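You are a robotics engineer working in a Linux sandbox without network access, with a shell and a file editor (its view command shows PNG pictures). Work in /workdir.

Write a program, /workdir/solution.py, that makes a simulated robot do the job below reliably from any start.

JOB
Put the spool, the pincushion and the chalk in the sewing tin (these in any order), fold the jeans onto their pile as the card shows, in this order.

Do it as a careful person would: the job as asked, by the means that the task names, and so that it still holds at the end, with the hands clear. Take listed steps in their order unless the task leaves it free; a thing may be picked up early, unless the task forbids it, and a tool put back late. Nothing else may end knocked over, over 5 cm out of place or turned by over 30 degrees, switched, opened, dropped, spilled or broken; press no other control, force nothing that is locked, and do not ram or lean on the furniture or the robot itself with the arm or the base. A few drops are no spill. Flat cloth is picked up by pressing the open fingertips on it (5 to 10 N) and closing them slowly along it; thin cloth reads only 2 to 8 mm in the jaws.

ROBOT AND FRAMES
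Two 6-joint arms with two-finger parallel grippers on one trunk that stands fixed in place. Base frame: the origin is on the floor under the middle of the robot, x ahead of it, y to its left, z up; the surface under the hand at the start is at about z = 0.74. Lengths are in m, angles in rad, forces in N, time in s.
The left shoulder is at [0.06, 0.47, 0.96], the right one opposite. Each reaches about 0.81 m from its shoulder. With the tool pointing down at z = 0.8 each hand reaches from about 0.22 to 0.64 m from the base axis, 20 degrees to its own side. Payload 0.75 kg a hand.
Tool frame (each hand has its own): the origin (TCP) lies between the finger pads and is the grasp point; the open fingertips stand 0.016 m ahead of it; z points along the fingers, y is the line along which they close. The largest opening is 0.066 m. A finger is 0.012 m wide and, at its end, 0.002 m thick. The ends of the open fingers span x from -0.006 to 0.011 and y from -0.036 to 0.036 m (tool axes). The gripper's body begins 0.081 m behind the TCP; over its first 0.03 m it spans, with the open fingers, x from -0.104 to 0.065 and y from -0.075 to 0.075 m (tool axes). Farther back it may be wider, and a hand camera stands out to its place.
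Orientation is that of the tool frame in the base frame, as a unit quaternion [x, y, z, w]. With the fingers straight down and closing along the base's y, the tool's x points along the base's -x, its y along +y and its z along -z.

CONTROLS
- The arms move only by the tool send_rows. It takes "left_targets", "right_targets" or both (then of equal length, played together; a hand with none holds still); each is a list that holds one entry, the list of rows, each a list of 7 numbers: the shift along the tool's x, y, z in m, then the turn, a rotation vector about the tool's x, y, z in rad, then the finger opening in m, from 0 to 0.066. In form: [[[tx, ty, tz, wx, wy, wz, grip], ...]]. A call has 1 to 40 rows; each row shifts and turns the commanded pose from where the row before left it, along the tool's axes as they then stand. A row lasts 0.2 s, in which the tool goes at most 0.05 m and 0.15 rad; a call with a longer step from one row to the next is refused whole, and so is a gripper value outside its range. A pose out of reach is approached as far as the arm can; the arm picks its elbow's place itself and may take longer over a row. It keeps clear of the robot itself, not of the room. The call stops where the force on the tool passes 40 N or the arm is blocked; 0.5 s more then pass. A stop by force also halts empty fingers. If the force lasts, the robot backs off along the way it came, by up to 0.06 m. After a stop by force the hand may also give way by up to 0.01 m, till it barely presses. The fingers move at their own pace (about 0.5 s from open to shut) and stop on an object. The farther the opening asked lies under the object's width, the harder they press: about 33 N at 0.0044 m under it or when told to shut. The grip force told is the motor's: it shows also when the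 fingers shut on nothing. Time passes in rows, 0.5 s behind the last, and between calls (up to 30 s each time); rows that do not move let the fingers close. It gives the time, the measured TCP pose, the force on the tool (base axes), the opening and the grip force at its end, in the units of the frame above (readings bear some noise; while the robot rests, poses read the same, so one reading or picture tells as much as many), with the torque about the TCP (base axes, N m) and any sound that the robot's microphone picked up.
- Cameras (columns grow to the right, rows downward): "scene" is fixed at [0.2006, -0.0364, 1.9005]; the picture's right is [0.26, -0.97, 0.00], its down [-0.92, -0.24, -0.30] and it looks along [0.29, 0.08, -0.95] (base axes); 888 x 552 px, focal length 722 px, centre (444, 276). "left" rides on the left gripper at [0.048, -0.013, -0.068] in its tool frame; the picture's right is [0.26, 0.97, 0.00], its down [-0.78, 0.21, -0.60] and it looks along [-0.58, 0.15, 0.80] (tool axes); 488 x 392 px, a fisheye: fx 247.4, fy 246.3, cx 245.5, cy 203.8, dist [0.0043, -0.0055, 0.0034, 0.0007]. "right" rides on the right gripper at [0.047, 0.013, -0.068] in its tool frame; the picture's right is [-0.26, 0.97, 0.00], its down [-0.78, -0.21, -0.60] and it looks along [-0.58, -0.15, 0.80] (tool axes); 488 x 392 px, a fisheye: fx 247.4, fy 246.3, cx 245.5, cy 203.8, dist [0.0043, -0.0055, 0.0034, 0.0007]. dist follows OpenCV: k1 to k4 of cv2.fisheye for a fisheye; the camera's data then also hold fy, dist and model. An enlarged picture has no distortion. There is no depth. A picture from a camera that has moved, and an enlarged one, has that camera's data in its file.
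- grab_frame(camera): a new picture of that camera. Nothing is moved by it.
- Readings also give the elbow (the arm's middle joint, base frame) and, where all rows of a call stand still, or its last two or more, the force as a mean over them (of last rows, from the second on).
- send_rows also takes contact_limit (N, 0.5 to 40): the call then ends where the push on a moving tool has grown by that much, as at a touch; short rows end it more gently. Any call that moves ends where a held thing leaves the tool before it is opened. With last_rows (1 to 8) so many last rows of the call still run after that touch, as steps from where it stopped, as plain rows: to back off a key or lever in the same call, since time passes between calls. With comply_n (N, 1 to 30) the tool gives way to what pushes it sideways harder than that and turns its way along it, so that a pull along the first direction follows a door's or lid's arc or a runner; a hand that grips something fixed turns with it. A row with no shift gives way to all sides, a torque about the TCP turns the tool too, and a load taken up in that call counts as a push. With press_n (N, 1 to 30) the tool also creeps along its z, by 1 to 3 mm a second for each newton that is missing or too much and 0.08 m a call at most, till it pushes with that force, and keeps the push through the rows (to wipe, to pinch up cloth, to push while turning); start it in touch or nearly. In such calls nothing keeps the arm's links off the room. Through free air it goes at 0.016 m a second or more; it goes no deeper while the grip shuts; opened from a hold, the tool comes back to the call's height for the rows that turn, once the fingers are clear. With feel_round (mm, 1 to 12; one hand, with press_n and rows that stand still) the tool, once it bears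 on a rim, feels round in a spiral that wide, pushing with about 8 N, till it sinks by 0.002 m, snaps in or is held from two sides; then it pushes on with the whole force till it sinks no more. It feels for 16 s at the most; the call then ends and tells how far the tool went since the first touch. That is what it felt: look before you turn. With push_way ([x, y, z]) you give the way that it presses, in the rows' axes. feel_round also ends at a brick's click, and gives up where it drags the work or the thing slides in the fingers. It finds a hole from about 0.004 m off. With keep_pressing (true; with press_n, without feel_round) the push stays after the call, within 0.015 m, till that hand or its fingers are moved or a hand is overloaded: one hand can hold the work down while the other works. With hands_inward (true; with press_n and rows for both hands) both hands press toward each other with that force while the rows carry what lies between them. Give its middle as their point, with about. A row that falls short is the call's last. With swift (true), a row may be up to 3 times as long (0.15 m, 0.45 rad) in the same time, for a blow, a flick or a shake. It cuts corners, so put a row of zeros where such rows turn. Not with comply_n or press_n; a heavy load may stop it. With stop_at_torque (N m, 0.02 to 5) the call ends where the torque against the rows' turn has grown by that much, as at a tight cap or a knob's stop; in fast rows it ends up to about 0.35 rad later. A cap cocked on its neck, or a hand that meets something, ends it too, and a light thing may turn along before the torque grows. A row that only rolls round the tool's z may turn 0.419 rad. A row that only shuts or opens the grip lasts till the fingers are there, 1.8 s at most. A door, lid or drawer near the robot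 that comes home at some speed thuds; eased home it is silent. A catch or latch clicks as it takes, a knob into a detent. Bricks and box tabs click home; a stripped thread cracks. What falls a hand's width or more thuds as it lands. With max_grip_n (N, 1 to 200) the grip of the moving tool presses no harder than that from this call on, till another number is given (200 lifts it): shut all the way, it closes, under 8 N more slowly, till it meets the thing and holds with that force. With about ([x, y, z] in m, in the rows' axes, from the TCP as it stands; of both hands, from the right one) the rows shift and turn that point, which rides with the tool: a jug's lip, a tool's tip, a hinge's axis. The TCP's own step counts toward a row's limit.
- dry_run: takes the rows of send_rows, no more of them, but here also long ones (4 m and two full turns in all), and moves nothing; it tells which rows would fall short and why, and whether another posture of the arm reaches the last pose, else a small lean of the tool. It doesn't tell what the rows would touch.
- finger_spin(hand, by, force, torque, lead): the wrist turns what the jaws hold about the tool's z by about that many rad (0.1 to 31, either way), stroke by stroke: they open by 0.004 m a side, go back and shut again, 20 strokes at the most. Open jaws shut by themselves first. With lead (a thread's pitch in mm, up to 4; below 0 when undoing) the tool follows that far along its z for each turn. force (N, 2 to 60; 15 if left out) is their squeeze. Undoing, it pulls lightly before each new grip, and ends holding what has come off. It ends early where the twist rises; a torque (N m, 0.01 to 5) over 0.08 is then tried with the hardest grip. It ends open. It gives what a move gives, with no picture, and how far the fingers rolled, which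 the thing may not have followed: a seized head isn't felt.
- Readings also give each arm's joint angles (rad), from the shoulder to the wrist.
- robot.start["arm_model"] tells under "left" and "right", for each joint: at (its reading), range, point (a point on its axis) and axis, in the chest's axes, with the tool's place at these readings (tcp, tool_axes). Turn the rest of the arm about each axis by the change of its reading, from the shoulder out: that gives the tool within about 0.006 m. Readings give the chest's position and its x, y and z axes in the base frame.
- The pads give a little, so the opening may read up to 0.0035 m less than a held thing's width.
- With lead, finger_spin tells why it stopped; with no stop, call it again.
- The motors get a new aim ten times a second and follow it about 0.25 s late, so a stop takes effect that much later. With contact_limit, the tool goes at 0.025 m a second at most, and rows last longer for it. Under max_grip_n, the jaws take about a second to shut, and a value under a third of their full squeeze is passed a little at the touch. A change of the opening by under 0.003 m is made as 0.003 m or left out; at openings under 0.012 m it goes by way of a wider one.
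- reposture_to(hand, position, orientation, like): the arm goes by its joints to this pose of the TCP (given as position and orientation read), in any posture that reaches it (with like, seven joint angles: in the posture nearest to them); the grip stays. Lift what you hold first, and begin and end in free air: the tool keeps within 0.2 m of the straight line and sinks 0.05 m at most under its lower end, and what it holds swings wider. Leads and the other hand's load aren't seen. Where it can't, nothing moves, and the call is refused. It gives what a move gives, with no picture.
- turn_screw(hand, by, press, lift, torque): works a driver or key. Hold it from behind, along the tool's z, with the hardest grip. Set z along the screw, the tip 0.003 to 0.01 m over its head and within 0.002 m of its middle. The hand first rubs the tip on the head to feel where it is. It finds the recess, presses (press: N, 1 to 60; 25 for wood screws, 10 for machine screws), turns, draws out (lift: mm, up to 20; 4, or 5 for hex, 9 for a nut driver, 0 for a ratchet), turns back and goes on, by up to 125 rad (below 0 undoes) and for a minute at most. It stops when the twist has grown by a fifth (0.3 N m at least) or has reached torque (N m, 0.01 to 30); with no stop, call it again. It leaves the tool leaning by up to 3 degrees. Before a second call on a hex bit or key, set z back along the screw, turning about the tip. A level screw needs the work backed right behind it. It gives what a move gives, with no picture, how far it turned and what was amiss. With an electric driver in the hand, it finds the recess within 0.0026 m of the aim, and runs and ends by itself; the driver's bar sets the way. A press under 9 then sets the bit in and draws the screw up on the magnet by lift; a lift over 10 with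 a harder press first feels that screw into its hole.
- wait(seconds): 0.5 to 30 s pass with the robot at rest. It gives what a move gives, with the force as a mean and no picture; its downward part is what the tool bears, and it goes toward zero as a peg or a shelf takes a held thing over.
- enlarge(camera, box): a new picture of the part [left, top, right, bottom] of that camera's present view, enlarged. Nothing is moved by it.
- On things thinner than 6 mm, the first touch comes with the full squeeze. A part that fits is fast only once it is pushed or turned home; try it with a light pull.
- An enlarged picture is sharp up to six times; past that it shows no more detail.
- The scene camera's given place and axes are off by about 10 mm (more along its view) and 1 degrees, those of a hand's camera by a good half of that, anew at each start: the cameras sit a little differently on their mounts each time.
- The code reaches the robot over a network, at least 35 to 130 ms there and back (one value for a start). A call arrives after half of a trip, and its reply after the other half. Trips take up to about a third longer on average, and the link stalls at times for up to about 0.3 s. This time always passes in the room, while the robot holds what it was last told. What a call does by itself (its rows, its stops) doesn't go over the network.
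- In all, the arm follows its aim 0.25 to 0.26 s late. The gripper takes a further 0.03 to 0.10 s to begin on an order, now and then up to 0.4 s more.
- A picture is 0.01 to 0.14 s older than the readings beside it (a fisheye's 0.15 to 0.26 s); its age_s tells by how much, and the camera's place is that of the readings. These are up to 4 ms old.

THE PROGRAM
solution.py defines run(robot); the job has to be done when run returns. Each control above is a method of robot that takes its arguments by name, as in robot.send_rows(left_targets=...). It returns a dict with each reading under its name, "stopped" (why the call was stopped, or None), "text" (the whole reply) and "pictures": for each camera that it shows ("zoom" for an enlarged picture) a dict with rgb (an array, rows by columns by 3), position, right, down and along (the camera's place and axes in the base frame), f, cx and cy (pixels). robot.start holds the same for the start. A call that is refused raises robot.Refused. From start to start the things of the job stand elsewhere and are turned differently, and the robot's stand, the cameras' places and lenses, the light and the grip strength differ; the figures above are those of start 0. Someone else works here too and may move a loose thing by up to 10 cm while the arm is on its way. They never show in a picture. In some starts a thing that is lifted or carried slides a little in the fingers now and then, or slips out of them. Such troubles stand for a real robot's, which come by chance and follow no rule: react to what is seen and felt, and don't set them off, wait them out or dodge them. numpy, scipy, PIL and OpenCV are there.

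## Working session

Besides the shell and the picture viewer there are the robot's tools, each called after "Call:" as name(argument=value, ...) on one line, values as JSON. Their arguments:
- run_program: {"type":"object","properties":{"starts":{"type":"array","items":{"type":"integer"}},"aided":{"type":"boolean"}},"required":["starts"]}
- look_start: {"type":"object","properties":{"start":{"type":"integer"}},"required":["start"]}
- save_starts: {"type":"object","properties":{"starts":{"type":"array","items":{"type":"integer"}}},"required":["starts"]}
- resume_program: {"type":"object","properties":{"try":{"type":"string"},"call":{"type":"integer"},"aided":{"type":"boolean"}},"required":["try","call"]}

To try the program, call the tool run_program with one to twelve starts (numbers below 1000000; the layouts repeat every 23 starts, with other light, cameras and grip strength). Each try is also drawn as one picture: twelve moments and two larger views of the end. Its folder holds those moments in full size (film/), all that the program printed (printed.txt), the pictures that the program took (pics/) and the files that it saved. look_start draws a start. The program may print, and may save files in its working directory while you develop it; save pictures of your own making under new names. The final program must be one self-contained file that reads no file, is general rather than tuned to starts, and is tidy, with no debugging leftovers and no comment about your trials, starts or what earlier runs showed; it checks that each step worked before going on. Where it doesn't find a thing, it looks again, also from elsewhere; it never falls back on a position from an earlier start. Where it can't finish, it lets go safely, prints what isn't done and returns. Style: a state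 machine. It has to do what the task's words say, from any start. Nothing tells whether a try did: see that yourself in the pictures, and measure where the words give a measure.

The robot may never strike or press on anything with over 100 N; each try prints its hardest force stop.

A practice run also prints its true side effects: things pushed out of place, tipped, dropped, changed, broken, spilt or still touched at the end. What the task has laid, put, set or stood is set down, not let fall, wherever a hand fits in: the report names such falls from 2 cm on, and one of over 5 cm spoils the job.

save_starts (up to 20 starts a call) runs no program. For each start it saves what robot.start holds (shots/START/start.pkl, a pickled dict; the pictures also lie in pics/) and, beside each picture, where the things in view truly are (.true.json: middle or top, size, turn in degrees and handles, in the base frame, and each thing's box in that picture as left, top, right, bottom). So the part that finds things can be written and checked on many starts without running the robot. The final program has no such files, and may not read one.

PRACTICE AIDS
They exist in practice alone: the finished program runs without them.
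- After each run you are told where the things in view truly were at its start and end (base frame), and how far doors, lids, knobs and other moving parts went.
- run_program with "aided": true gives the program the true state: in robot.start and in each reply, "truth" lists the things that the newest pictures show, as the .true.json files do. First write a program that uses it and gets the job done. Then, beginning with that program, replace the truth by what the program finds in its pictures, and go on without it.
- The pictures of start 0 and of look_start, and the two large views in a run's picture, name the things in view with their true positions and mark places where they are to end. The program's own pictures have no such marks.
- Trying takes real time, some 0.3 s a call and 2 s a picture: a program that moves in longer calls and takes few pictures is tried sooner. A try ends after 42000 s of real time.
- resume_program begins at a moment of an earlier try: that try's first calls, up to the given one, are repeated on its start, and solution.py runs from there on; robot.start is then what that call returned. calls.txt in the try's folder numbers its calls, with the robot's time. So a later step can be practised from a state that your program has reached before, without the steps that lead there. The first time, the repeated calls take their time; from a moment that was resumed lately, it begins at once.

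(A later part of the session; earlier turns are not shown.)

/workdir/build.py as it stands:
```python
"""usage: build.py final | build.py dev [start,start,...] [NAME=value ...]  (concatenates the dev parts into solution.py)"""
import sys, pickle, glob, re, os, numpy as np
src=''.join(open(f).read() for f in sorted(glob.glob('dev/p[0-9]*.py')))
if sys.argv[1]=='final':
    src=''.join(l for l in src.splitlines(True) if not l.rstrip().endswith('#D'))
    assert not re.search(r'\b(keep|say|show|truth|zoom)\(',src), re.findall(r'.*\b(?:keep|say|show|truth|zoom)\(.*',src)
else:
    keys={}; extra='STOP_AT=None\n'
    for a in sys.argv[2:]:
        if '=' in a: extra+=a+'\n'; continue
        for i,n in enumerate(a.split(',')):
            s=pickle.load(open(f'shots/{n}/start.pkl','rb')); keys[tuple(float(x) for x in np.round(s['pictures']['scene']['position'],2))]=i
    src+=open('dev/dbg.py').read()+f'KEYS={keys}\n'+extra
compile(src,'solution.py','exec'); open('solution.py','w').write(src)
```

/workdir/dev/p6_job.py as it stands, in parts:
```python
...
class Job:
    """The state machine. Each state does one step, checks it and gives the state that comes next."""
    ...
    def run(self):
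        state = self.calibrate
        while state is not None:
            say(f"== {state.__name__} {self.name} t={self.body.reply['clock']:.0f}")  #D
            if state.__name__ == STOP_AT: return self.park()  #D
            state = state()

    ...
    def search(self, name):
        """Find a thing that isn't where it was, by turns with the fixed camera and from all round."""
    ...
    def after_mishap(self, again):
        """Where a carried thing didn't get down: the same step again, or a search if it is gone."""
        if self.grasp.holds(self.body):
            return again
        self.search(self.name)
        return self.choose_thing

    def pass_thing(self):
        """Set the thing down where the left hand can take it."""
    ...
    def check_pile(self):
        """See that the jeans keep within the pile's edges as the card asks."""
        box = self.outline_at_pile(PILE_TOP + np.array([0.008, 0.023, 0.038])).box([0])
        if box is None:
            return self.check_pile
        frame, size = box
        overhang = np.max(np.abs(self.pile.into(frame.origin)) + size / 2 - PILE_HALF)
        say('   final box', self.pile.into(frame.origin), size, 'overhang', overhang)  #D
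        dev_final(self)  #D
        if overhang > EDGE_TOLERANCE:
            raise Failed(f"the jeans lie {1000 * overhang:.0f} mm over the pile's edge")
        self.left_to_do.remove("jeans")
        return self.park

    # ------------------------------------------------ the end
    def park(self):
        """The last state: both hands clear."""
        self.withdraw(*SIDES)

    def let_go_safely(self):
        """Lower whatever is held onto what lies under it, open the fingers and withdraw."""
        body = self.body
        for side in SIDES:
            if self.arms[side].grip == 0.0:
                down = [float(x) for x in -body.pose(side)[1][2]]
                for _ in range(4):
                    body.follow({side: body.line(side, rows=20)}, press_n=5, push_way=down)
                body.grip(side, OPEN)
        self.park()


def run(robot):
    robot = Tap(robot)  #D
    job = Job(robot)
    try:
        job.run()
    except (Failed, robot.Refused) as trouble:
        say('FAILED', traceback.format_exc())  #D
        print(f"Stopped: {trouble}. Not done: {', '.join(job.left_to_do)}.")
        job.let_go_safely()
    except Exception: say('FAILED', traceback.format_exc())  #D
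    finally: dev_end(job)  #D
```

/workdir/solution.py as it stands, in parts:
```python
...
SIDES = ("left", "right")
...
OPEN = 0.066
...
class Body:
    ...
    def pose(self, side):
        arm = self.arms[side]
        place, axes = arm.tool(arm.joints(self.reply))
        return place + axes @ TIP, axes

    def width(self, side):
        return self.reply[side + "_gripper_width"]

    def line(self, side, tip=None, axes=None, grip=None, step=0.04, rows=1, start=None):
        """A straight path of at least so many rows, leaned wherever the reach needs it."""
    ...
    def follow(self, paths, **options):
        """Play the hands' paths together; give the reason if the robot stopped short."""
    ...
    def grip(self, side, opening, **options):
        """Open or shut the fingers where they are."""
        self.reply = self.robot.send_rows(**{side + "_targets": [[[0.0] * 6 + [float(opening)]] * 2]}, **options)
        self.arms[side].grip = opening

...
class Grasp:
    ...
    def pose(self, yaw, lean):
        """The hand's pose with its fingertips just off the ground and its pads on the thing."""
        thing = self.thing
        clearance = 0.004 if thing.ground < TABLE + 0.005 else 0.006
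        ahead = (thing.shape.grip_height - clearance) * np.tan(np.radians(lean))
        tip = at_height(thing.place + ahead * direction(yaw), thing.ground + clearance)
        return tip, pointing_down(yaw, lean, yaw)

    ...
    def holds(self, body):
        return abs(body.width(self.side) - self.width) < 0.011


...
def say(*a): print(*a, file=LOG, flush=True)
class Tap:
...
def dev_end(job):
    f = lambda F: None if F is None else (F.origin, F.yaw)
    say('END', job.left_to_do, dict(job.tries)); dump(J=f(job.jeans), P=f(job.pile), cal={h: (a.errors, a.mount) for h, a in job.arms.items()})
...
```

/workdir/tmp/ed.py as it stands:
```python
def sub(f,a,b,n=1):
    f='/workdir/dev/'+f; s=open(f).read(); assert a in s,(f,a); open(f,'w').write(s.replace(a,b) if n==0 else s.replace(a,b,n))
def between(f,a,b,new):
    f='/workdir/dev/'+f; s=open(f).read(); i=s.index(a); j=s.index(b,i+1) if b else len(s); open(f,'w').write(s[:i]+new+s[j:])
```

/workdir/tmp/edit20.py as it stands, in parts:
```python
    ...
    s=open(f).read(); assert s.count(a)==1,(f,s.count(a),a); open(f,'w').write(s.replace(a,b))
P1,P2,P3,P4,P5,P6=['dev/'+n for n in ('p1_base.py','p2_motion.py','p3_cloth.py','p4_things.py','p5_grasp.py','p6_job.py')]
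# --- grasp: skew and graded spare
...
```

```bash
cd /workdir && cat runs/021_start101/log.txt | cut -c1-200; python3 build.py final && python3 tmp/unused.py && awk 'length>118{print FNR": "$0}' solution.py; sed -n '/^class Job/,$p' solution.py | head -330
```

```text
press     t=203.3/7 r [ 0.2509 -0.3346  0.7433] z=[ 0.01  0.27 -0.96] F=[-5.2, 0.4, 14.0] w=0.0413 g=0.0
pinch     t=205.7/23 r [ 0.2545 -0.3115  0.7411] z=[ 0.01  0.27 -0.96] F=[-2.7, -5.7, 10.1] w=0.0078 g=12.2
[ 0.252  -0.3148]
lift      t=206.6/29 r [ 0.2521 -0.3008  0.8029] z=[ 0.03  0.28 -0.96] F=[-0.9, -0.8, -5.5] w=0.0051 g=6.1
lift      JEANS [[-180, 19, 57], [-180, 32, 75], [-118, 640, 29], [-126, 644, 9], [-4, 644, 9], [-105, 322, 12]] top 0.826 open 0.5
END ['spool', 'chalk', 'pincushion', 'jeans'] {}
attrs never read set()
class Job:
    """The state machine. Each state does one step, checks it and gives the state that comes next."""

    def __init__(self, robot):
        self.body = Body(robot)
        self.arms = self.body.arms
        self.tries = Counter()
        self.left_to_do = [*THINGS, "jeans"]
        self.seen = {}                  # the last sighting of the tin and of each small thing
        self.jeans = self.pile = None   # frames
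        self.name = self.grasp = None   # the small thing in hand
        self.ends = None                # of the folded jeans: the one at the right, the one at the left
        self.bundle = self.size = self.hold = None

    def run(self):
        state = self.calibrate
        while state is not None:
            state = state()

    def attempt(self, step, limit):
        """Count a try at a step; give the number of earlier ones."""
        self.tries[step] += 1
        if self.tries[step] > limit:
            raise Failed(f"could not {step}")
        return self.tries[step] - 1

    # ------------------------------------------------ looking about

    def survey(self, shift=0.0):
        """Pictures of the table from all round, by each hand's camera."""
        body, views = self.body, {side: [] for side in SIDES}
        body.move({side: (at_height(body.pose(side)[0], 0.99),) for side in SIDES})
        for tip, *stance in SURVEY:
            poses = {side: survey_pose(side, np.add(tip, (0, 0, shift)), *stance) for side in SIDES}
            for side, view in body.look_from(poses).items():
                views[side].append(view)
        return views

    def withdraw(self, *sides):
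        """Lift the hands straight up, then take them to their own sides, out of each other's way."""
        body = self.body
        paths = {}
        for side in sides:
            tip = body.pose(side)[0]
            stops = [(at_height(tip, max(tip[2], TABLE + 0.13)),), (staging(self.arms[side], tip, TABLE + 0.2),),
                     (np.array([0.34, 0.44 * OUTWARD[side], 0.99]), pointing_down(), OPEN)]
            paths[side] = body.route(side, stops, step=0.044)
        body.follow(paths)

    def ground_at(self, view, pixel, height):
        """The level that a thing stands on, seen at this pixel so high above it."""
        grounds = [(rectangle(self.pile, PILE_HALF), PILE_TOP), (self.jeans.out(SPREAD), TABLE + 0.008)]
        if "tin" in self.seen:
            grounds.append((rectangle(self.seen["tin"].frame, TIN_INSIDE), TIN_FLOOR))
        return next((z for outline, z in grounds if distance_to(outline, view.onto(pixel, z + height)) < 0), TABLE)

    def sight(self, name, views, farthest=0.6, known=None):
        """Note the best sighting of a thing in these views, and give it; None if they don't show it."""
        ground_at = (lambda *_: TABLE) if name == "tin" else self.ground_at
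        found = [spot(view, name, ground_at, farthest, known) for view in views]
        found = [(s.fit - 0.5 * np.linalg.norm(at_height(s.place, TABLE) - view.place), s)
                 for s, view in zip(found, views) if s]
        if not found:
            return None
        self.seen[name] = max(found, key=lambda pair: pair[0])[1]
        return self.seen[name]

    def search(self, name):
        """Find a thing that isn't where it was, by turns with the fixed camera and from all round."""
        self.seen.pop(name, None)
        self.withdraw(*SIDES)
        while name not in self.seen:
            earlier = self.attempt(f"find the {name}", 8)
            if earlier % 2 == 0:
                view = self.body.look("scene")
                self.sight(name, [view], farthest=2.0)
            else:
                self.sight(name, sum(self.survey(0.01 * earlier).values(), []))
                self.withdraw(*SIDES)

    def in_tin(self, name):
        if name not in self.seen or "tin" not in self.seen:
            return False
        return (np.abs(self.seen["tin"].frame.into(self.seen[name].place)) < TIN_INSIDE).all()

    def obstacles(self, but):
        """The outline and the top of all that the hand must keep off."""
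        others = [(cv2.convexHull(np.float32(s.outline()))[:, 0], s.ground + s.shape.height)
                  for name, s in self.seen.items() if name != but]
        return others + [(rectangle(self.pile, PILE_HALF), PILE_TOP), (self.jeans.out(SPREAD), TABLE + 0.009)]

    def calibrate(self):
        """Calibrate arms and cameras on the spread jeans, and see where everything else is."""
        views = self.survey(0.02 * self.attempt("find the spread jeans", 3))
        self.jeans, share = calibrate_arms(list(self.arms.values()), views)
        if share < 0.45:
            return self.calibrate
        self.body.scene_pose = calibrate_scene(View(self.body.robot.start["pictures"]["scene"]), self.jeans)
        beyond_hems = Frame(self.jeans.out((-0.03, -0.22)), self.jeans.yaw)
        box = Footprint(views["right"], beyond_hems, (0.28, 0.21), [PILE_TOP - 0.01],
                        lambda local: local[..., 1] < 0.15).box(np.arange(-45, 45))
        if box is None:
            return self.calibrate
        self.pile = box[0]
        for name in ("tin", *THINGS):
            self.sight(name, views["left"] + views["right"])
        self.withdraw(*SIDES)
        return self.check_tin

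    # ------------------------------------------------ the sewing things

    def hand_for(self, name):
        """The hand that takes a thing: the left, which reaches the tin, unless the right does much better."""
        left, right = (lean_needed(self.arms[side], self.seen[name].place) for side in SIDES)
        return "left" if left <= max(30, right) else "right"

    def choose_thing(self):
        """Go on with the thing nearest to the left shoulder."""
        waiting = [name for name in THINGS if name in self.left_to_do]
        for name in waiting:
            if name not in self.seen:
                self.search(name)
        shoulder = self.arms["left"].shoulder[:2]
        self.name = min(waiting, key=lambda name: np.linalg.norm(self.seen[name].place - shoulder))
        return self.check_tin if self.in_tin(self.name) else self.approach_thing

    def handover_place(self):
        """The place on the bare table between the legs that both arms reach best."""
        places = self.jeans.out([(0.0, v) for v in np.arange(0.12, 0.33, 0.02)])
        left, right = (self.arms[side] for side in SIDES)
        return min(places, key=lambda place: max(lean_needed(left, place) + 6, lean_needed(right, place)))

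    def plan_grasp(self):
        side = self.hand_for(self.name)
        least_lean = lean_needed(self.arms[side], self.handover_place()) if side == "right" else 0
        return Grasp(self.arms[side], self.seen[self.name], self.obstacles(but=self.name), least_lean)

    def approach_thing(self):
        """Hover over the thing until a fresh look finds it where the hand is set to take it."""
        body, name = self.body, self.name
        earlier = self.attempt(f"take hold of the {name}", 16)
        grasp = self.plan_grasp()
        side, (tip, axes) = grasp.side, grasp.hover(0.075 + 0.01 * (earlier // 2 % 3))
        other = SIDES[side == "left"]
        if abs(body.pose(other)[0][1]) < 0.3:
            self.withdraw(other)
        if np.linalg.norm(body.pose(side)[0] - tip) > 0.15:
            body.move({side: (staging(self.arms[side], tip), axes, OPEN)}, step=0.044)
        view = body.look_from({side: (tip, axes)})[side]
        if not self.sight(name, [view]):
            self.search(name)
            return self.choose_thing
        self.grasp = self.plan_grasp()
        if self.in_tin(name):
            return self.check_tin
        steady = self.grasp.side == side and np.linalg.norm(self.grasp.tip - grasp.tip) < 0.02
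        return self.take_thing if steady and abs(self.grasp.yaw - grasp.yaw) < 25 else self.approach_thing

    def take_thing(self):
        """Go down round the thing and shut the fingers; the opening tells whether it is in them."""
        body, grasp, side = self.body, self.grasp, self.grasp.side
        over = grasp.tip + (grasp.thing.shape.height + 0.012) * UP
        body.move({side: (over, grasp.axes, OPEN)}, step=0.025)
        body.settle(side, over, grasp.axes)
        stopped = body.move({side: (grasp.tip, grasp.axes)}, step=0.015)
        blocked = stopped or body.pose(side)[0][2] > grasp.tip[2] + 0.008
        if not blocked:
            body.settle(side, grasp.tip, grasp.axes)
            if grasp.close(body):
                return self.stow_thing if side == "left" else self.pass_thing
            body.grip(side, OPEN)
        body.move({side: (at_height(body.pose(side)[0], over[2] + 0.02),)}, step=0.025)
        return self.approach_thing

    def carry(self, place, axes, z=CARRYING):
        """Lift the held thing and bring it over this place; tell whether it is still held."""
        body, side = self.body, self.grasp.side
        start = body.pose(side)[0]
        lift = max(CARRYING, self.grasp.tip[2] + 0.03)
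        stops = [(at_height(start, lift),), (staging(self.arms[side], start, lift),),
                 (at_height(place, max(z, lift)), axes)]
        path = body.route(side, stops, step=0.03)
        stopped = body.follow({side: path + path[-1:] * 2})
        return not stopped and self.grasp.holds(body)

    def set_down(self, entry, tip, axes, slack):
        """Lower the held thing at `entry`, shift it to `tip` and let go once it rests there.

        Tell whether it did: it is kept if it meets something more than `slack` above its place.
        """
        body, side = self.body, self.grasp.side
        for goal in (entry + 0.05 * UP, entry + 0.012 * UP, tip + 0.012 * UP):
            if np.linalg.norm(goal - body.pose(side)[0]) > 0.007:
                if body.move({side: (goal, axes)}, step=0.015) or not self.grasp.holds(body):
                    return False
                body.settle(side, at_height(goal, body.pose(side)[0][2]), axes)
        body.follow({side: body.line(side, rows=10)}, press_n=6, push_way=[float(x) for x in -axes[2]])
        if body.pose(side)[0][2] > tip[2] + slack or not self.grasp.holds(body):
            return False
        self.release()
        return True

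    def release(self):
        """Open the fingers a little and draw them off the thing."""
        body, side = self.body, self.grasp.side
        body.grip(side, min(OPEN, body.width(side) + 0.014))
        tip, axes = body.pose(side)
        back = tip - 0.03 * axes[:, 2]
        body.follow({side: body.route(side, [(back,), (at_height(back, CARRYING),)], step=0.02)})

    def after_mishap(self, again):
        """Where a carried thing didn't get down: the same step again, or a search if it is gone."""
        if self.grasp.holds(self.body):
            return again
        self.search(self.name)
        return self.choose_thing

    def pass_thing(self):
        """Set the thing down where the left hand can take it."""
        grasp = self.grasp
        self.attempt(f"pass the {self.name} to the left hand", 5)
        place = self.handover_place()
        yaw = self.arms["right"].outward(place)
        tip, axes = grasp.tip_for(place, TABLE, yaw), pointing_down(yaw, grasp.lean, yaw)
        if not (self.carry(tip, axes) and self.set_down(tip, tip, axes, slack=0.03)):
            return self.after_mishap(self.pass_thing)
        self.seen[self.name] = grasp.thing_at(place, yaw)
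        return self.approach_thing

    def tin_frame(self):
        """The tin's frame, heading along its length away from the robot."""
        frame = self.seen["tin"].frame
        return Frame(frame.origin, wrap(frame.yaw + 30, 180) - 30)

    def sight_tin(self, views, **options):
        """Look for the tin; if it is seen elsewhere than before, what is in it has gone along."""
        before, inside = self.tin_frame(), [name for name in THINGS if self.in_tin(name)]
        found = self.sight("tin", views, **options)
        for name in inside:
            self.seen[name] = self.seen[name].carried(before, self.tin_frame())
        return found

    def stow_thing(self):
        """Bring the thing over the tin, see that this hasn't moved and set the thing down in it.

        It goes down where there is room to spare. If more are to come, it is then moved up to the far end.
        """
        grasp, tin, known = self.grasp, self.tin_frame(), self.seen["tin"]
        self.attempt(f"bring the {self.name} over the tin", 12)
        lean = min(grasp.lean, max(26, grasp.lean - 12))
        axes = pointing_down(tin.yaw, lean, tin.yaw)
        lookout = tin.out((0.04 * (self.tries["see the tin"] % 3) - 0.035 - 0.001 * lean, 0.0))
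        if not self.carry(lookout, axes, CARRYING + 0.02):
            return self.after_mishap(self.stow_thing)
        view = grasp.look(self.body)
        found = self.sight_tin([view], known=known) or self.sight_tin([self.body.look("scene")], farthest=2.0)
        if found is None:
            self.attempt("see the tin", 6)
        if found is not known:
            return self.stow_thing
        earlier = self.attempt(f"put the {self.name} in the tin", 6)
        stowed = [self.seen[name] for name in THINGS if name not in self.left_to_do]
        near, far = free_stretch(tin, stowed) + np.array([0.5, -0.5]) * grasp.length
        entry = max(far - 0.025, (near + far) / 2) + (0.0, -0.008, 0.008)[earlier % 3]
        end = max(entry, far - 0.003) if len(stowed) < len(THINGS) - 1 else entry
        tips = [grasp.tip_for(tin.out((along, 0.0)), TIN_FLOOR, tin.yaw) for along in (entry, end)]
        if not self.set_down(*tips, axes, slack=0.006 + 0.006 * earlier):
            return self.after_mishap(self.stow_thing)
        self.seen[self.name] = grasp.thing_at(tin.out((end, 0.0)), tin.yaw)
        return self.check_tin

    def check_tin(self):
        """Look into the tin from above and note which of the things are in it."""
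        self.attempt("get all three things into the tin", 14)
        if "tin" not in self.seen:
            self.search("tin")
        tin = self.tin_frame()
        views = [self.body.look_from({"left": self.body.above("left", tin.out(aim), 0.25, tin.yaw)})["left"]
                 for aim in ((-0.01, -0.05), (0.03, 0.0))]
        if not self.sight_tin(views[1:]):
            del self.seen["tin"]
        if "tin" not in self.seen or np.linalg.norm(self.seen["tin"].place - tin.origin) > 0.03:
            return self.check_tin
        for name in THINGS:
            if not self.sight(name, views, farthest=0.35) and self.in_tin(name):
                if not any(covers_tin_floor(view, self.seen[name].place) for view in views):
                    del self.seen[name]
        self.left_to_do = [name for name in THINGS if not self.in_tin(name)] + ["jeans"]
        return self.choose_thing if len(self.left_to_do) > 1 else self.find_jeans

    # ------------------------------------------------ folding

    def look_down(self, places, height=0.24, yaw=None):
        """A picture from above {side: place} with each of these hands."""
        yaw = self.jeans.yaw if yaw is None else yaw
        poses = {side: self.body.above(side, place, height, yaw) for side, place in places.items()}
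        return self.body.look_from(poses)

    def find_jeans(self):
        """See where the spread jeans lie now."""
        height = 0.26 + 0.02 * self.attempt("find the jeans spread out", 5)
        views = []
        for u in (-0.06, 0.08):
            places = {"left": self.jeans.out((u, 0.55)), "right": self.jeans.out((u, 0.1))}
            views += self.look_down(places, height).values()
        jeans, share = find_spread(views, self.jeans)
        if share < 0.6:
            return self.find_jeans
        self.jeans = jeans
        return self.fold_legs

    def fold_legs(self):
        """Take the far leg at hip and hem and lay it on the near one."""
        body, jeans = self.body, self.jeans
        press = 6 + 2 * self.attempt("lay one leg on the other", 3)
        hip, hem = (jeans.out((outer_edge(v), v)) for v in (0.55, 0.03))
        holds = [Pinch(self.arms["left"], hip, jeans.yaw + 195, depth=0.028, tilt=3, thickness=0.008),
                 Pinch(self.arms["right"], hem, jeans.yaw + 180, depth=0.025, tilt=3, thickness=0.008)]
        if pinch(body, holds, press):
            body.follow({hold.side: self.raise_leg(hold) for hold in holds})
        if not has_cloth(body, holds):
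            put_back(body, holds)
            return self.find_jeans
        body.follow({hold.side: self.lower_leg(hold) for hold in holds})
        let_go(body, {side: direction(jeans.yaw + 180) for side in SIDES})
        return self.check_legs

    def check_legs(self):
        """See that the far leg has left its place, at the hip and at the hem."""
        jeans = self.jeans
```

```bash
cd /workdir && for d in runs/019_*; do grep -A3 -E "== fold_hems" $d/log.txt | grep pinch | sed 's/.*F=/F=/' | tr '\n' ' '; grep -E "^Hlift" $d/log.txt | sed 's/.*F=/F=/'; done
```

```text
F=[0.5, -0.7, 9.6] w=0.0044 g=33.5 F=[0.0, 0.3, -5.4] w=0.0044 g=32.7
F=[-0.3, -1.1, -5.6] w=0.0043 g=24.9
F=[0.1, -6.1, 12.8] w=0.0037 g=33.4 F=[-0.2, -1.4, -6.1] w=0.0037 g=33.2
F=[-2.5, -5.3, 11.1] w=0.0077 g=13.3 F=[-0.6, -0.8, -5.7] w=0.0052 g=5.9
F=[-2.4, -5.3, 7.7] w=0.0083 g=5.5 F=[-0.7, -0.6, -5.6] w=0.0045 g=23.9
F=[-1.3, -4.9, 9.3] w=0.0044 g=33.5 F=[-0.4, -0.8, -4.6] w=0.0042 g=33.0
F=[-1.2, -4.3, 8.2] w=0.0043 g=30.0 F=[0.2, -0.3, -5.8] w=0.0043 g=30.1
F=[-3.6, -6.5, 10.3] w=0.0065 g=10.6 F=[-0.6, 0.1, -5.0] w=0.0042 g=32.9
F=[-1.7, -5.1, 10.9] w=0.006 g=4.9 F=[0.3, -0.9, -5.4] w=0.0055 g=4.4
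F=[1.7, -4.0, 10.0] w=0.0046 g=22.2 F=[0.2, -0.7, -5.3] w=0.0045 g=22.0
F=[-3.9, -4.7, 11.1] w=0.0045 g=24.8 F=[0.4, 0.3, -4.7] w=0.0043 g=25.0
F=[-3.4, -5.5, 11.7] w=0.0046 g=21.7 F=[1.2, -1.2, -5.8] w=0.0046 g=21.0
```

```bash
cd /workdir && grep -h -A2 "left the tool" runs/01[459]_*/log.txt | cut -c1-150; echo; grep -h "^carried" runs/01[459]_*/log.txt runs/020*/log.txt | sed 's/.* w=//' | awk '{printf "%s ", $1}'; grep -c "slid" runs/01[459]_*/log.txt | grep -v ":0"
```

```text
      ! stopped in row 7 (right hand): the held thing left the tool; the commanded pose is now the measured one ['stopped in row 7 (right hand): the h
carried   t=110.8/129 r [ 0.5486 -0.4083  0.8263] z=[ 0.23  0.03 -0.97] F=[-3.3, 0.1, -1.1] w=0.026 g=0.0
   saw pincushion [ 0.605 -0.356] yaw 0 g 0.740 fit 0.81 shape 0 err [1. 3.] dyaw -33 true z 0.757 tilt 0
--
      ! stopped in row 6 (left hand): the held thing left the tool; the commanded pose is now the measured one ['stopped in row 6 (left hand): the hel
carried   t=155.3/177 l [0.4703 0.0034 0.8227] z=[ 0.16 -0.13 -0.98] F=[-8.7, 10.1, -0.1] w=0.041 g=0.1
== stow_thing pincushion t=155
--
      ! stopped in row 6 (left hand): the held thing left the tool; the commanded pose is now the measured one ['stopped in row 6 (left hand): the hel
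carried   t=44.1/57 l [0.5629 0.3748 0.8242] z=[ 0.05 -0.01 -1.  ] F=[-2.4, 0.5, 0.3] w=0.0 g=0.0
   saw chalk [0.61  0.365] yaw 163 g 0.740 fit 0.87 shape 0 err [ 8. -5.] dyaw 0 true z 0.75 tilt 0
--
      ! stopped in row 6 (left hand): the held thing left the tool; the commanded pose is now the measured one ['stopped in row 6 (left hand): the hel
carried   t=125.7/149 l [0.4732 0.0262 0.8174] z=[ 0.1  -0.1  -0.99] F=[-10.2, 9.8, -0.3] w=0.0315 g=0.1
   saw pincushion [0.488 0.063] yaw 0 g 0.740 fit 0.81 shape 0 err [ 3. -7.] dyaw -13 true z 0.757 tilt 0
--
      ! stopped in row 7 (right hand): the held thing left the tool; the commanded pose is now the measured one ['stopped in row 7 (right hand): the h
carried   t=109.8/128 r [ 0.6415 -0.3507  0.8121] z=[ 0.51  0.11 -0.85] F=[-4.1, -0.9, 0.4] w=0.0207 g=0.0
   saw pincushion [ 0.66  -0.353] yaw 0 g 0.740 fit 0.91 shape 0 err [5. 5.] dyaw -23 true z 0.757 tilt 0
--
      ! stopped in row 4 (left hand): the held thing left the tool; the commanded pose is now the measured one ['stopped in row 4 (left hand): the hel
carried   t=44.3/75 l [0.6316 0.3623 0.8215] z=[ 0.05 -0.01 -1.  ] F=[-14.4, 2.2, -0.5] w=0.0202 g=0.0
   saw chalk [0.631 0.362] yaw 146 g 0.740 fit 0.89 shape 0 err [ 6. -5.] dyaw -5 true z 0.75 tilt 0

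0.0315 0.0327 0.0467 0.0471 0.0325 0.0313 0.0313 0.047 0.0467 0.0328 0.0314 0.0472 0.0472 0.0326 0.0315 0.0471 0.0469 0.0314 0.0326 0.047 0.047 0.0326 0.0313 0.0313 0.0469 0.0469 0.0469 0.0315 0.0326 0.0471 0.0469 0.0314 0.0326 0.0468 0.047 0.047 0.0314 0.0326 0.0326 0.026 0.0472 0.041 0.0 0.0468 0.0468 0.0324 0.0315 0.0467 0.0467 0.0324 0.0314 0.0468 0.0468 0.0313 0.0326 0.0326 0.0324 0.0493 0.047 0.0467 0.0 0.0313 0.0322 0.0466 0.0468 0.0325 0.0505 0.047 0.0315 0.0467 0.0324 0.0313 0.0467 0.0467 0.0326 0.0315 0.0207 0.0468 0.0471 0.0325 0.0313 0.0313 0.0471 0.0468 0.0326 0.0494 0.0468 0.047 0.0494 0.0325 0.047 0.047 0.0327 0.0315 0.0467 0.0469 0.0312 0.0325 0.0471 0.0468 0.0327 0.0313 0.0467 0.0467 0.0313 0.0323 0.0469 0.0469 0.0326 0.0315 0.0467 0.0467 0.0491 0.0324 0.0468 0.0472 0.0325 0.0313 0.0471 0.0471 0.0326 0.0313 0.0468 0.047 0.0325 0.05 0.047 0.0467 0.0202 0.0315 0.0325 0.0468 0.047 0.0313 0.0326 0.047 0.0466 0.0466 0.0327 0.0494 0.0471 0.0467 0.0324 0.0312 0.047 0.0468 0.0325 0.0314 0.0467 0.0467 0.0325 0.0314 0.047 0.0469 0.0314 0.0326 0.0468 0.0468 0.0328 0.0332 0.0472 0.047 0.0325 0.0325 0.0471 0.0468 0.0468 0.0326 0.0347 0.0323 0.0469 0.0473 
```

```bash
cd /workdir && python3 - <<'E'
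import sys; sys.path.insert(0,'tmp')
from ed import *
F='p6_job.py'
between(F,'    def after_mishap(self, again):','    def pass_thing(self):','''    def after_mishap(self, again):
        """Where a carried thing didn't get down: the same step again, or a search if the hold is lost."""
        body, side = self.body, self.grasp.side
        body.grip(side, 0.0)
        if self.grasp.holds(body):
            return again
        if body.width(side) > 0.005:
            self.put_down(side)
        self.search(self.name)
        return self.choose_thing

''')
between(F,'    def let_go_safely(self):','def run(robot):','''    def put_down(self, side):
        """Lower whatever the hand holds onto what lies under it, and open the fingers."""
        body = self.body
        for _ in range(4):
            down = [float(x) for x in -body.pose(side)[1][2]]
            body.follow({side: body.line(side, rows=20)}, press_n=5, push_way=down)
        body.grip(side, OPEN)

    def let_go_safely(self):
        for side in SIDES:
            if self.arms[side].grip == 0.0:
                self.put_down(side)
        self.park()


''')
between(F,'def run(robot):',None,'''def run(robot):
    robot = Tap(robot)  #D
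    job = Job(robot)
    try:
        job.run()
    except Exception as trouble:    # a failed step, a refused call or a picture that makes no sense
        say('FAILED', traceback.format_exc())  #D
        print(f"Stopped: {trouble}. Not done: {', '.join(job.left_to_do)}.")
        job.let_go_safely()
    finally: dev_end(job)  #D
''')
sub(F,'''        self.left_to_do.remove("jeans")
''','''        self.left_to_do.remove("jeans")
        print(f"Done: the things are in the tin, the jeans within {1000 * max(overhang, 0):.0f} mm of the pile.")
''')
E
python3 build.py dev && python3 tmp/mock.py 0,9 && python3 build.py final && python3 tmp/unused.py && awk 'length>118{print FNR": "$0}' solution.py; sed -n '/def check_legs/,$p' solution.py
```

```text
Done: the things are in the tin, the jeans within 0 mm of the pile.
0 time 108 ok
Done: the things are in the tin, the jeans within 0 mm of the pile.
9 time 107 ok
attrs never read set()
    def check_legs(self):
        """See that the far leg has left its place, at the hip and at the hem."""
        jeans = self.jeans
        views = self.look_down({"left": jeans.out((0.02, 0.53)), "right": jeans.out((0.02, 0.1))})
        for side, v in (("left", 0.52), ("right", 0.08)):
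            places = jeans.out(np.mgrid[0.07:0.16:0.01, v - 0.07:v + 0.07:0.01].reshape(2, -1).T)
            if denim_share([views[side]], places) > 0.2:
                return self.find_jeans
        self.ends = jeans.out((-0.135, 0.0)), jeans.out((-0.063, LENGTH))
        return self.find_ends

    def raise_leg(self, hold):
        """The path from the far leg's outer seam to above the jeans' centre line."""
        u, v = self.jeans.into(hold.held)
        top = 0.75 if hold.side == "left" else 0.62
        profile = [(share, TABLE + 0.008 + rise * u) for share, rise in ((0.2, 0.38), (0.55, top), (1, top))]
        axes = pointing_down(self.jeans.yaw - 90 * OUTWARD[hold.side])
        path = arc(self.body, hold.side, self.jeans.out((0.03 * u, v)), profile, axes, rows=6)
        return path + path[-1:]

    def lower_leg(self, hold):
        """The path on to the near leg's outer seam, where the hand's camera now sees it."""
        u, v = self.jeans.into(hold.held)
        at_hip = hold.side == "left"
        view = self.body.look(hold.side)
        shift = near_seam_shift(view, self.jeans, v)
        end = self.jeans.out((shift - u + (0.004 if at_hip else -0.010), v + (0.003 if at_hip else -0.003)))
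        end[0] = max(end[0], NEAREST)
        twist = 15 * at_hip + hold.twist * np.clip((end[0] - NEAREST - 0.008) / 0.04, 0, 1)
        profile = [(0.4, TABLE + 0.008 + (0.55 if at_hip else 0.44) * u), (0.75, TABLE + 0.008 + 0.28 * u),
                   (1, TABLE + 0.02)]
        axes = pointing_down(self.jeans.yaw - 90 * OUTWARD[hold.side] - twist)
        return arc(self.body, hold.side, end, profile, axes, rows=6)

    def see_end(self, view, place, outward):
        """The middle of the end of the folded jeans near this place, and whether that is sure.

        If it isn't, the place given is the one to look at next.
        """
        frame = Frame(place, outward)
        end = Footprint([view], frame, (0.09, 0.13), [TABLE + 0.01], lambda local: local[..., 0] < -0.02).end()
        if end is None:
            return frame.out((-0.08, 0.0)), False
        return end[0], abs(frame.into(end[0])[0]) < 0.07

    def find_ends(self):
        """See where the two ends of the folded jeans lie; their distance tells what to do next."""
        self.attempt("see both ends of the jeans", 16)
        views = self.look_down({"right": self.ends[0], "left": self.ends[1]})
        right, right_sure = self.see_end(views["right"], self.ends[0], self.jeans.yaw - 90)
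        left, left_sure = self.see_end(views["left"], self.ends[1], self.jeans.yaw + 90)
        self.ends = right, left
        length = (left - right) @ self.jeans.axes[:, 1]
        if not (right_sure and left_sure):
            return self.find_ends
        if length > 0.56:
            return self.fold_hems
        if length > 0.38:
            return self.fold_waist
        raise Failed("the jeans do not lie as they were folded")

    def room_at_waist(self, waist):
        """The gap between the waistband and the tin, which a finger has to get into."""
        return distance_to(rectangle(self.seen["tin"].frame, TIN_INSIDE + 0.003), waist)

    def pull_for_reach(self, side, place, way):
        """How far the jeans must be drawn along `way` for this hand to reach a place on them nearly upright."""
        pulls = np.arange(0.0, 0.16, 0.005)
        return next((pull for pull in pulls if lean_needed(self.arms[side], place + pull * way) <= 10), pulls[-1])

    def fold_hems(self):
        """Fold the hems over to the middle. On the way, draw the jeans off the tin and into reach."""
        body, (hem, waist) = self.body, self.ends
        earlier = self.attempt("fold the hems over", 4)
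        strip = Frame(waist, heading(waist - hem) - heading((0.072, LENGTH)))
        along = strip.axes[:, 1]
        tilt = np.interp(distance_to(rectangle(self.pile, PILE_HALF), hem), (0.045, 0.075), (8, 16))
        hold = Pinch(self.arms["right"], hem, strip.yaw + 90, 0.038 + 0.002 * earlier, tilt, thickness=0.012)
        if pinch(body, [hold], 10):
            body.move({"right": (at_height(hold.held + 0.01 * along, TABLE + 0.06),)}, step=0.03)
        if body.width("right") < (0.003 if earlier < 2 else 0.001):
            put_back(body, [hold])
            return self.find_ends
        landing = np.array([-0.05, -0.272 - (hold.held - hem) @ along])
        back = 0.0
        for _ in range(3):
            pull = max(0.066 - self.room_at_waist(strip.origin),
                       self.pull_for_reach("right", strip.out(landing), -along))
            if pull < 0.005 and back > 0:
                break
            back = min(0.09, back + max(pull, 0.0) + 0.006)
            body.follow({"right": body.line("right", at_height(hold.held - back * along, TABLE + 0.085), step=0.02),
                         "left": body.line("left", *body.above("left", strip.origin, yaw=strip.yaw))})
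            strip = Frame(self.see_end(body.look("left"), strip.origin, strip.yaw + 90)[0], strip.yaw)
        upright = pointing_down(strip.yaw)
        body.move({"right": (at_height(hold.held + (0.068 - back) * along, TABLE + 0.12), upright)}, step=0.03)
        profile = [(0.3, TABLE + 0.125), (0.55, TABLE + 0.095), (0.8, TABLE + 0.055), (1, TABLE + 0.028)]
        body.follow({"right": arc(body, "right", strip.out(landing), profile, upright)})
        let_go(body, {"right": along})
        self.ends = strip.out((-0.057, -0.465)), strip.origin
        return self.find_ends

    def fold_waist(self):
        """Fold the waistband over until it is flush with the fold at the other end."""
        body, (fold, waist) = self.body, self.ends
        earlier = self.attempt("fold the waistband over", 4)
        strip = Frame(fold, heading(waist - fold) - heading((0.057, 0.468)))
        along = strip.axes[:, 1]
        tilt, depth = ((24, 0.040), (27, 0.036), (22, 0.044), (25, 0.040))[earlier]
        tilt = np.interp(self.room_at_waist(waist), (0.035, 0.06), (16, tilt))
        hold = Pinch(self.arms["left"], waist, strip.yaw - 90, depth, tilt, thickness=0.012, most_sink=0.007)
        if pinch(body, [hold], 9):
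            body.move({"left": (at_height(hold.held - 0.015 * along, TABLE + 0.07),)}, step=0.03)
        if not (0.0035 < body.width("left") < 0.008 or earlier == 3 and has_cloth(body, [hold])):
            put_back(body, [hold])
            return self.find_ends
        landing = np.array([0.05, (waist - hold.held) @ along - 0.02])
        pull = self.pull_for_reach("left", strip.out(landing), along)
        raised = hold.held + (pull - 0.025 if pull else -0.05) * along
        upright = pointing_down(strip.yaw)
        stops = [(at_height(raised, TABLE + 0.125),), (at_height(raised - 0.075 * along, TABLE + 0.175), upright)]
        watch = body.line("right", *body.above("right", fold + (pull - 0.01) * along, yaw=strip.yaw))
        body.follow({"left": body.route("left", stops, step=0.03), "right": watch + watch[-1:]})
        strip = Frame(self.see_end(body.look("right"), fold + pull * along, strip.yaw - 90)[0], strip.yaw)
        profile = [(0.35, TABLE + 0.175), (0.6, TABLE + 0.125), (0.82, TABLE + 0.07), (1, TABLE + 0.037)]
        body.follow({"left": arc(body, "left", strip.out(landing), profile, upright),
                     "right": body.line("right", at_height(strip.out((0.0, -0.3)), TABLE + 0.2), pointing_down())})
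        let_go(body, {"left": -along}, rise=0.02)
        self.bundle = Frame(strip.out((0.025, 0.115)), strip.yaw - 90)
        return self.measure_bundle

    # ------------------------------------------------ onto the pile

    def measure_bundle(self):
        """Measure the folded jeans; their frame heads toward the waistband."""
        body, guess = self.body, self.bundle
        height = 0.24 + 0.015 * self.attempt("measure the folded jeans", 6)
        body.move({"left": body.above("left", guess.out((-0.125, 0.0)), yaw=guess.yaw + 90)})
        views = []
        for across in (0.105, -0.035):
            places = {"left": guess.out((-0.125, across)), "right": guess.out((0.125, across))}
            views += self.look_down(places, height, guess.yaw + 90).values()
        levels = TABLE + np.array([0.008, 0.02, 0.032])
        box = Footprint(views, guess, (0.2, 0.15), levels, lambda local: np.abs(local).max(-1) < 0.08).box()
        if box is None:
            return self.measure_bundle
        self.bundle, self.size = box
        if self.size[0] > 0.3:
            self.ends = guess.out((0.115, -0.025)), guess.out((-0.35, 0.03))
            return self.find_ends
        if np.linalg.norm(self.bundle.origin - guess.origin) > 0.05:
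            return self.measure_bundle
        self.withdraw("left")
        return self.measure_pile

    def outline_at_pile(self, levels):
        """The denim at the pile's place, seen from above each of its corners; later looks are from other heights."""
        height = 0.32 + (0.0, 0.0, 0.03, -0.03)[self.attempt("measure the pile", 8) % 4]
        aims = ((0.15, 0.09), (0.15, -0.09), (-0.05, -0.09), (-0.05, 0.09))
        views = [self.look_down({"right": self.pile.out(aim)}, height, self.pile.yaw)["right"] for aim in aims]
        return Footprint(views, self.pile, (0.24, 0.21), levels, lambda local: np.abs(local).max(-1) < 0.08)

    def measure_pile(self):
        """See where the pile's edges lie now."""
        box = self.outline_at_pile([PILE_TOP - 0.03, PILE_TOP - 0.008]).box(np.arange(-30, 30, 0.5))
        if box is None:
            return self.measure_pile
        moved = np.linalg.norm(box[0].origin - self.pile.origin)
        self.pile = box[0]
        return self.measure_pile if moved > 0.035 else self.take_bundle

    def take_bundle(self):
        """Pinch all layers at the waistband and lift the bundle till it hangs."""
        body, bundle = self.body, self.bundle
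        earlier = self.attempt("take up the folded jeans", 4)
        tilt, depth = ((33, 0.043), (26, 0.05), (38, 0.042), (30, 0.047))[earlier]
        edge = bundle.out((self.size[0] / 2, -0.002))
        hold = Pinch(self.arms["right"], edge, bundle.yaw + 180, depth, tilt, thickness=0.03)
        pinch(body, [hold], 10)
        if body.width("right") < (0.0115 if earlier < 3 else 0.006):
            put_back(body, [hold])
            return self.measure_bundle
        self.hold = hold
        lifting = [(at_height(hold.held + 0.03 * hold.way, TABLE + 0.1),),
                   (at_height(hold.held + 0.08 * hold.way, TABLE + 0.21), pointing_down(bundle.yaw + 90)),
                   (at_height(hold.held + 0.03 * hold.way, TABLE + 0.28),)]
        body.follow({"right": body.route("right", lifting, step=0.035)})
        if not has_cloth(body, [hold]):
            body.grip("right", OPEN)
            return self.measure_bundle
        return self.lay_bundle

    def lay_bundle(self):
        """Carry the hanging bundle to the pile, and drape it from the near edge to the far one."""
        body, pile = self.body, self.pile
        along, across = self.bundle.into(self.hold.held) + (0.007, 0.0)
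        axes = pointing_down(pile.yaw + 90)
        carrying = [(at_height(pile.out((-0.09, 0.15)), PILE_TOP + 0.248), axes),
                    (at_height(pile.out((along - 0.193, across + 0.014)), PILE_TOP + 0.23), axes)]
        draping = [(at_height(pile.out((along - back, across + side)), PILE_TOP + rise), axes)
                   for back, side, rise in DRAPE]
        for stops, step in ((carrying, 0.035), (draping, 0.03)):
            if body.follow({"right": body.route("right", stops, step=step)}) or not has_cloth(body, [self.hold]):
                raise Failed("the folded jeans did not get onto the pile")
        let_go(body, {"right": pile.axes[:, 0]}, 0.07, rise=0.05)
        return self.pat_waistband

    def pat_waistband(self):
        """Press down the waistband's free corner, where its layers gape."""
        body = self.body
        corner, axes = self.pile.out((0.095, -0.015)), pointing_down(self.pile.yaw)
        stops = [(at_height(corner, PILE_TOP + height), axes, 0.03) for height in (0.1, 0.05)]
        body.follow({"right": body.route("right", stops, step=0.03)})
        body.follow({"right": body.line("right", rows=12)}, press_n=10)
        body.move({"right": (at_height(body.pose("right")[0], PILE_TOP + 0.12),)}, step=0.03)
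        return self.check_pile

    def check_pile(self):
        """See that the jeans keep within the pile's edges as the card asks."""
        box = self.outline_at_pile(PILE_TOP + np.array([0.008, 0.023, 0.038])).box([0])
        if box is None:
            return self.check_pile
        frame, size = box
        overhang = np.max(np.abs(self.pile.into(frame.origin)) + size / 2 - PILE_HALF)
        if overhang > EDGE_TOLERANCE:
            raise Failed(f"the jeans lie {1000 * overhang:.0f} mm over the pile's edge")
        self.left_to_do.remove("jeans")
        print(f"Done: the things are in the tin, the jeans within {1000 * max(overhang, 0):.0f} mm of the pile.")
        return self.park

    # ------------------------------------------------ the end

    def park(self):
        """The last state: both hands clear."""
        self.withdraw(*SIDES)

    def put_down(self, side):
        """Lower whatever the hand holds onto what lies under it, and open the fingers."""
        body = self.body
        for _ in range(4):
            down = [float(x) for x in -body.pose(side)[1][2]]
            body.follow({side: body.line(side, rows=20)}, press_n=5, push_way=down)
        body.grip(side, OPEN)

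    def let_go_safely(self):
        for side in SIDES:
            if self.arms[side].grip == 0.0:
                self.put_down(side)
        self.park()


def run(robot):
    job = Job(robot)
    try:
        job.run()
    except Exception as trouble:    # a failed step, a refused call or a picture that makes no sense
        print(f"Stopped: {trouble}. Not done: {', '.join(job.left_to_do)}.")
        job.let_go_safely()
```

```bash
cd /workdir && cp solution.py tmp/final_v2.py && cp -r dev tmp/dev_022
```

```text
(no output)
```

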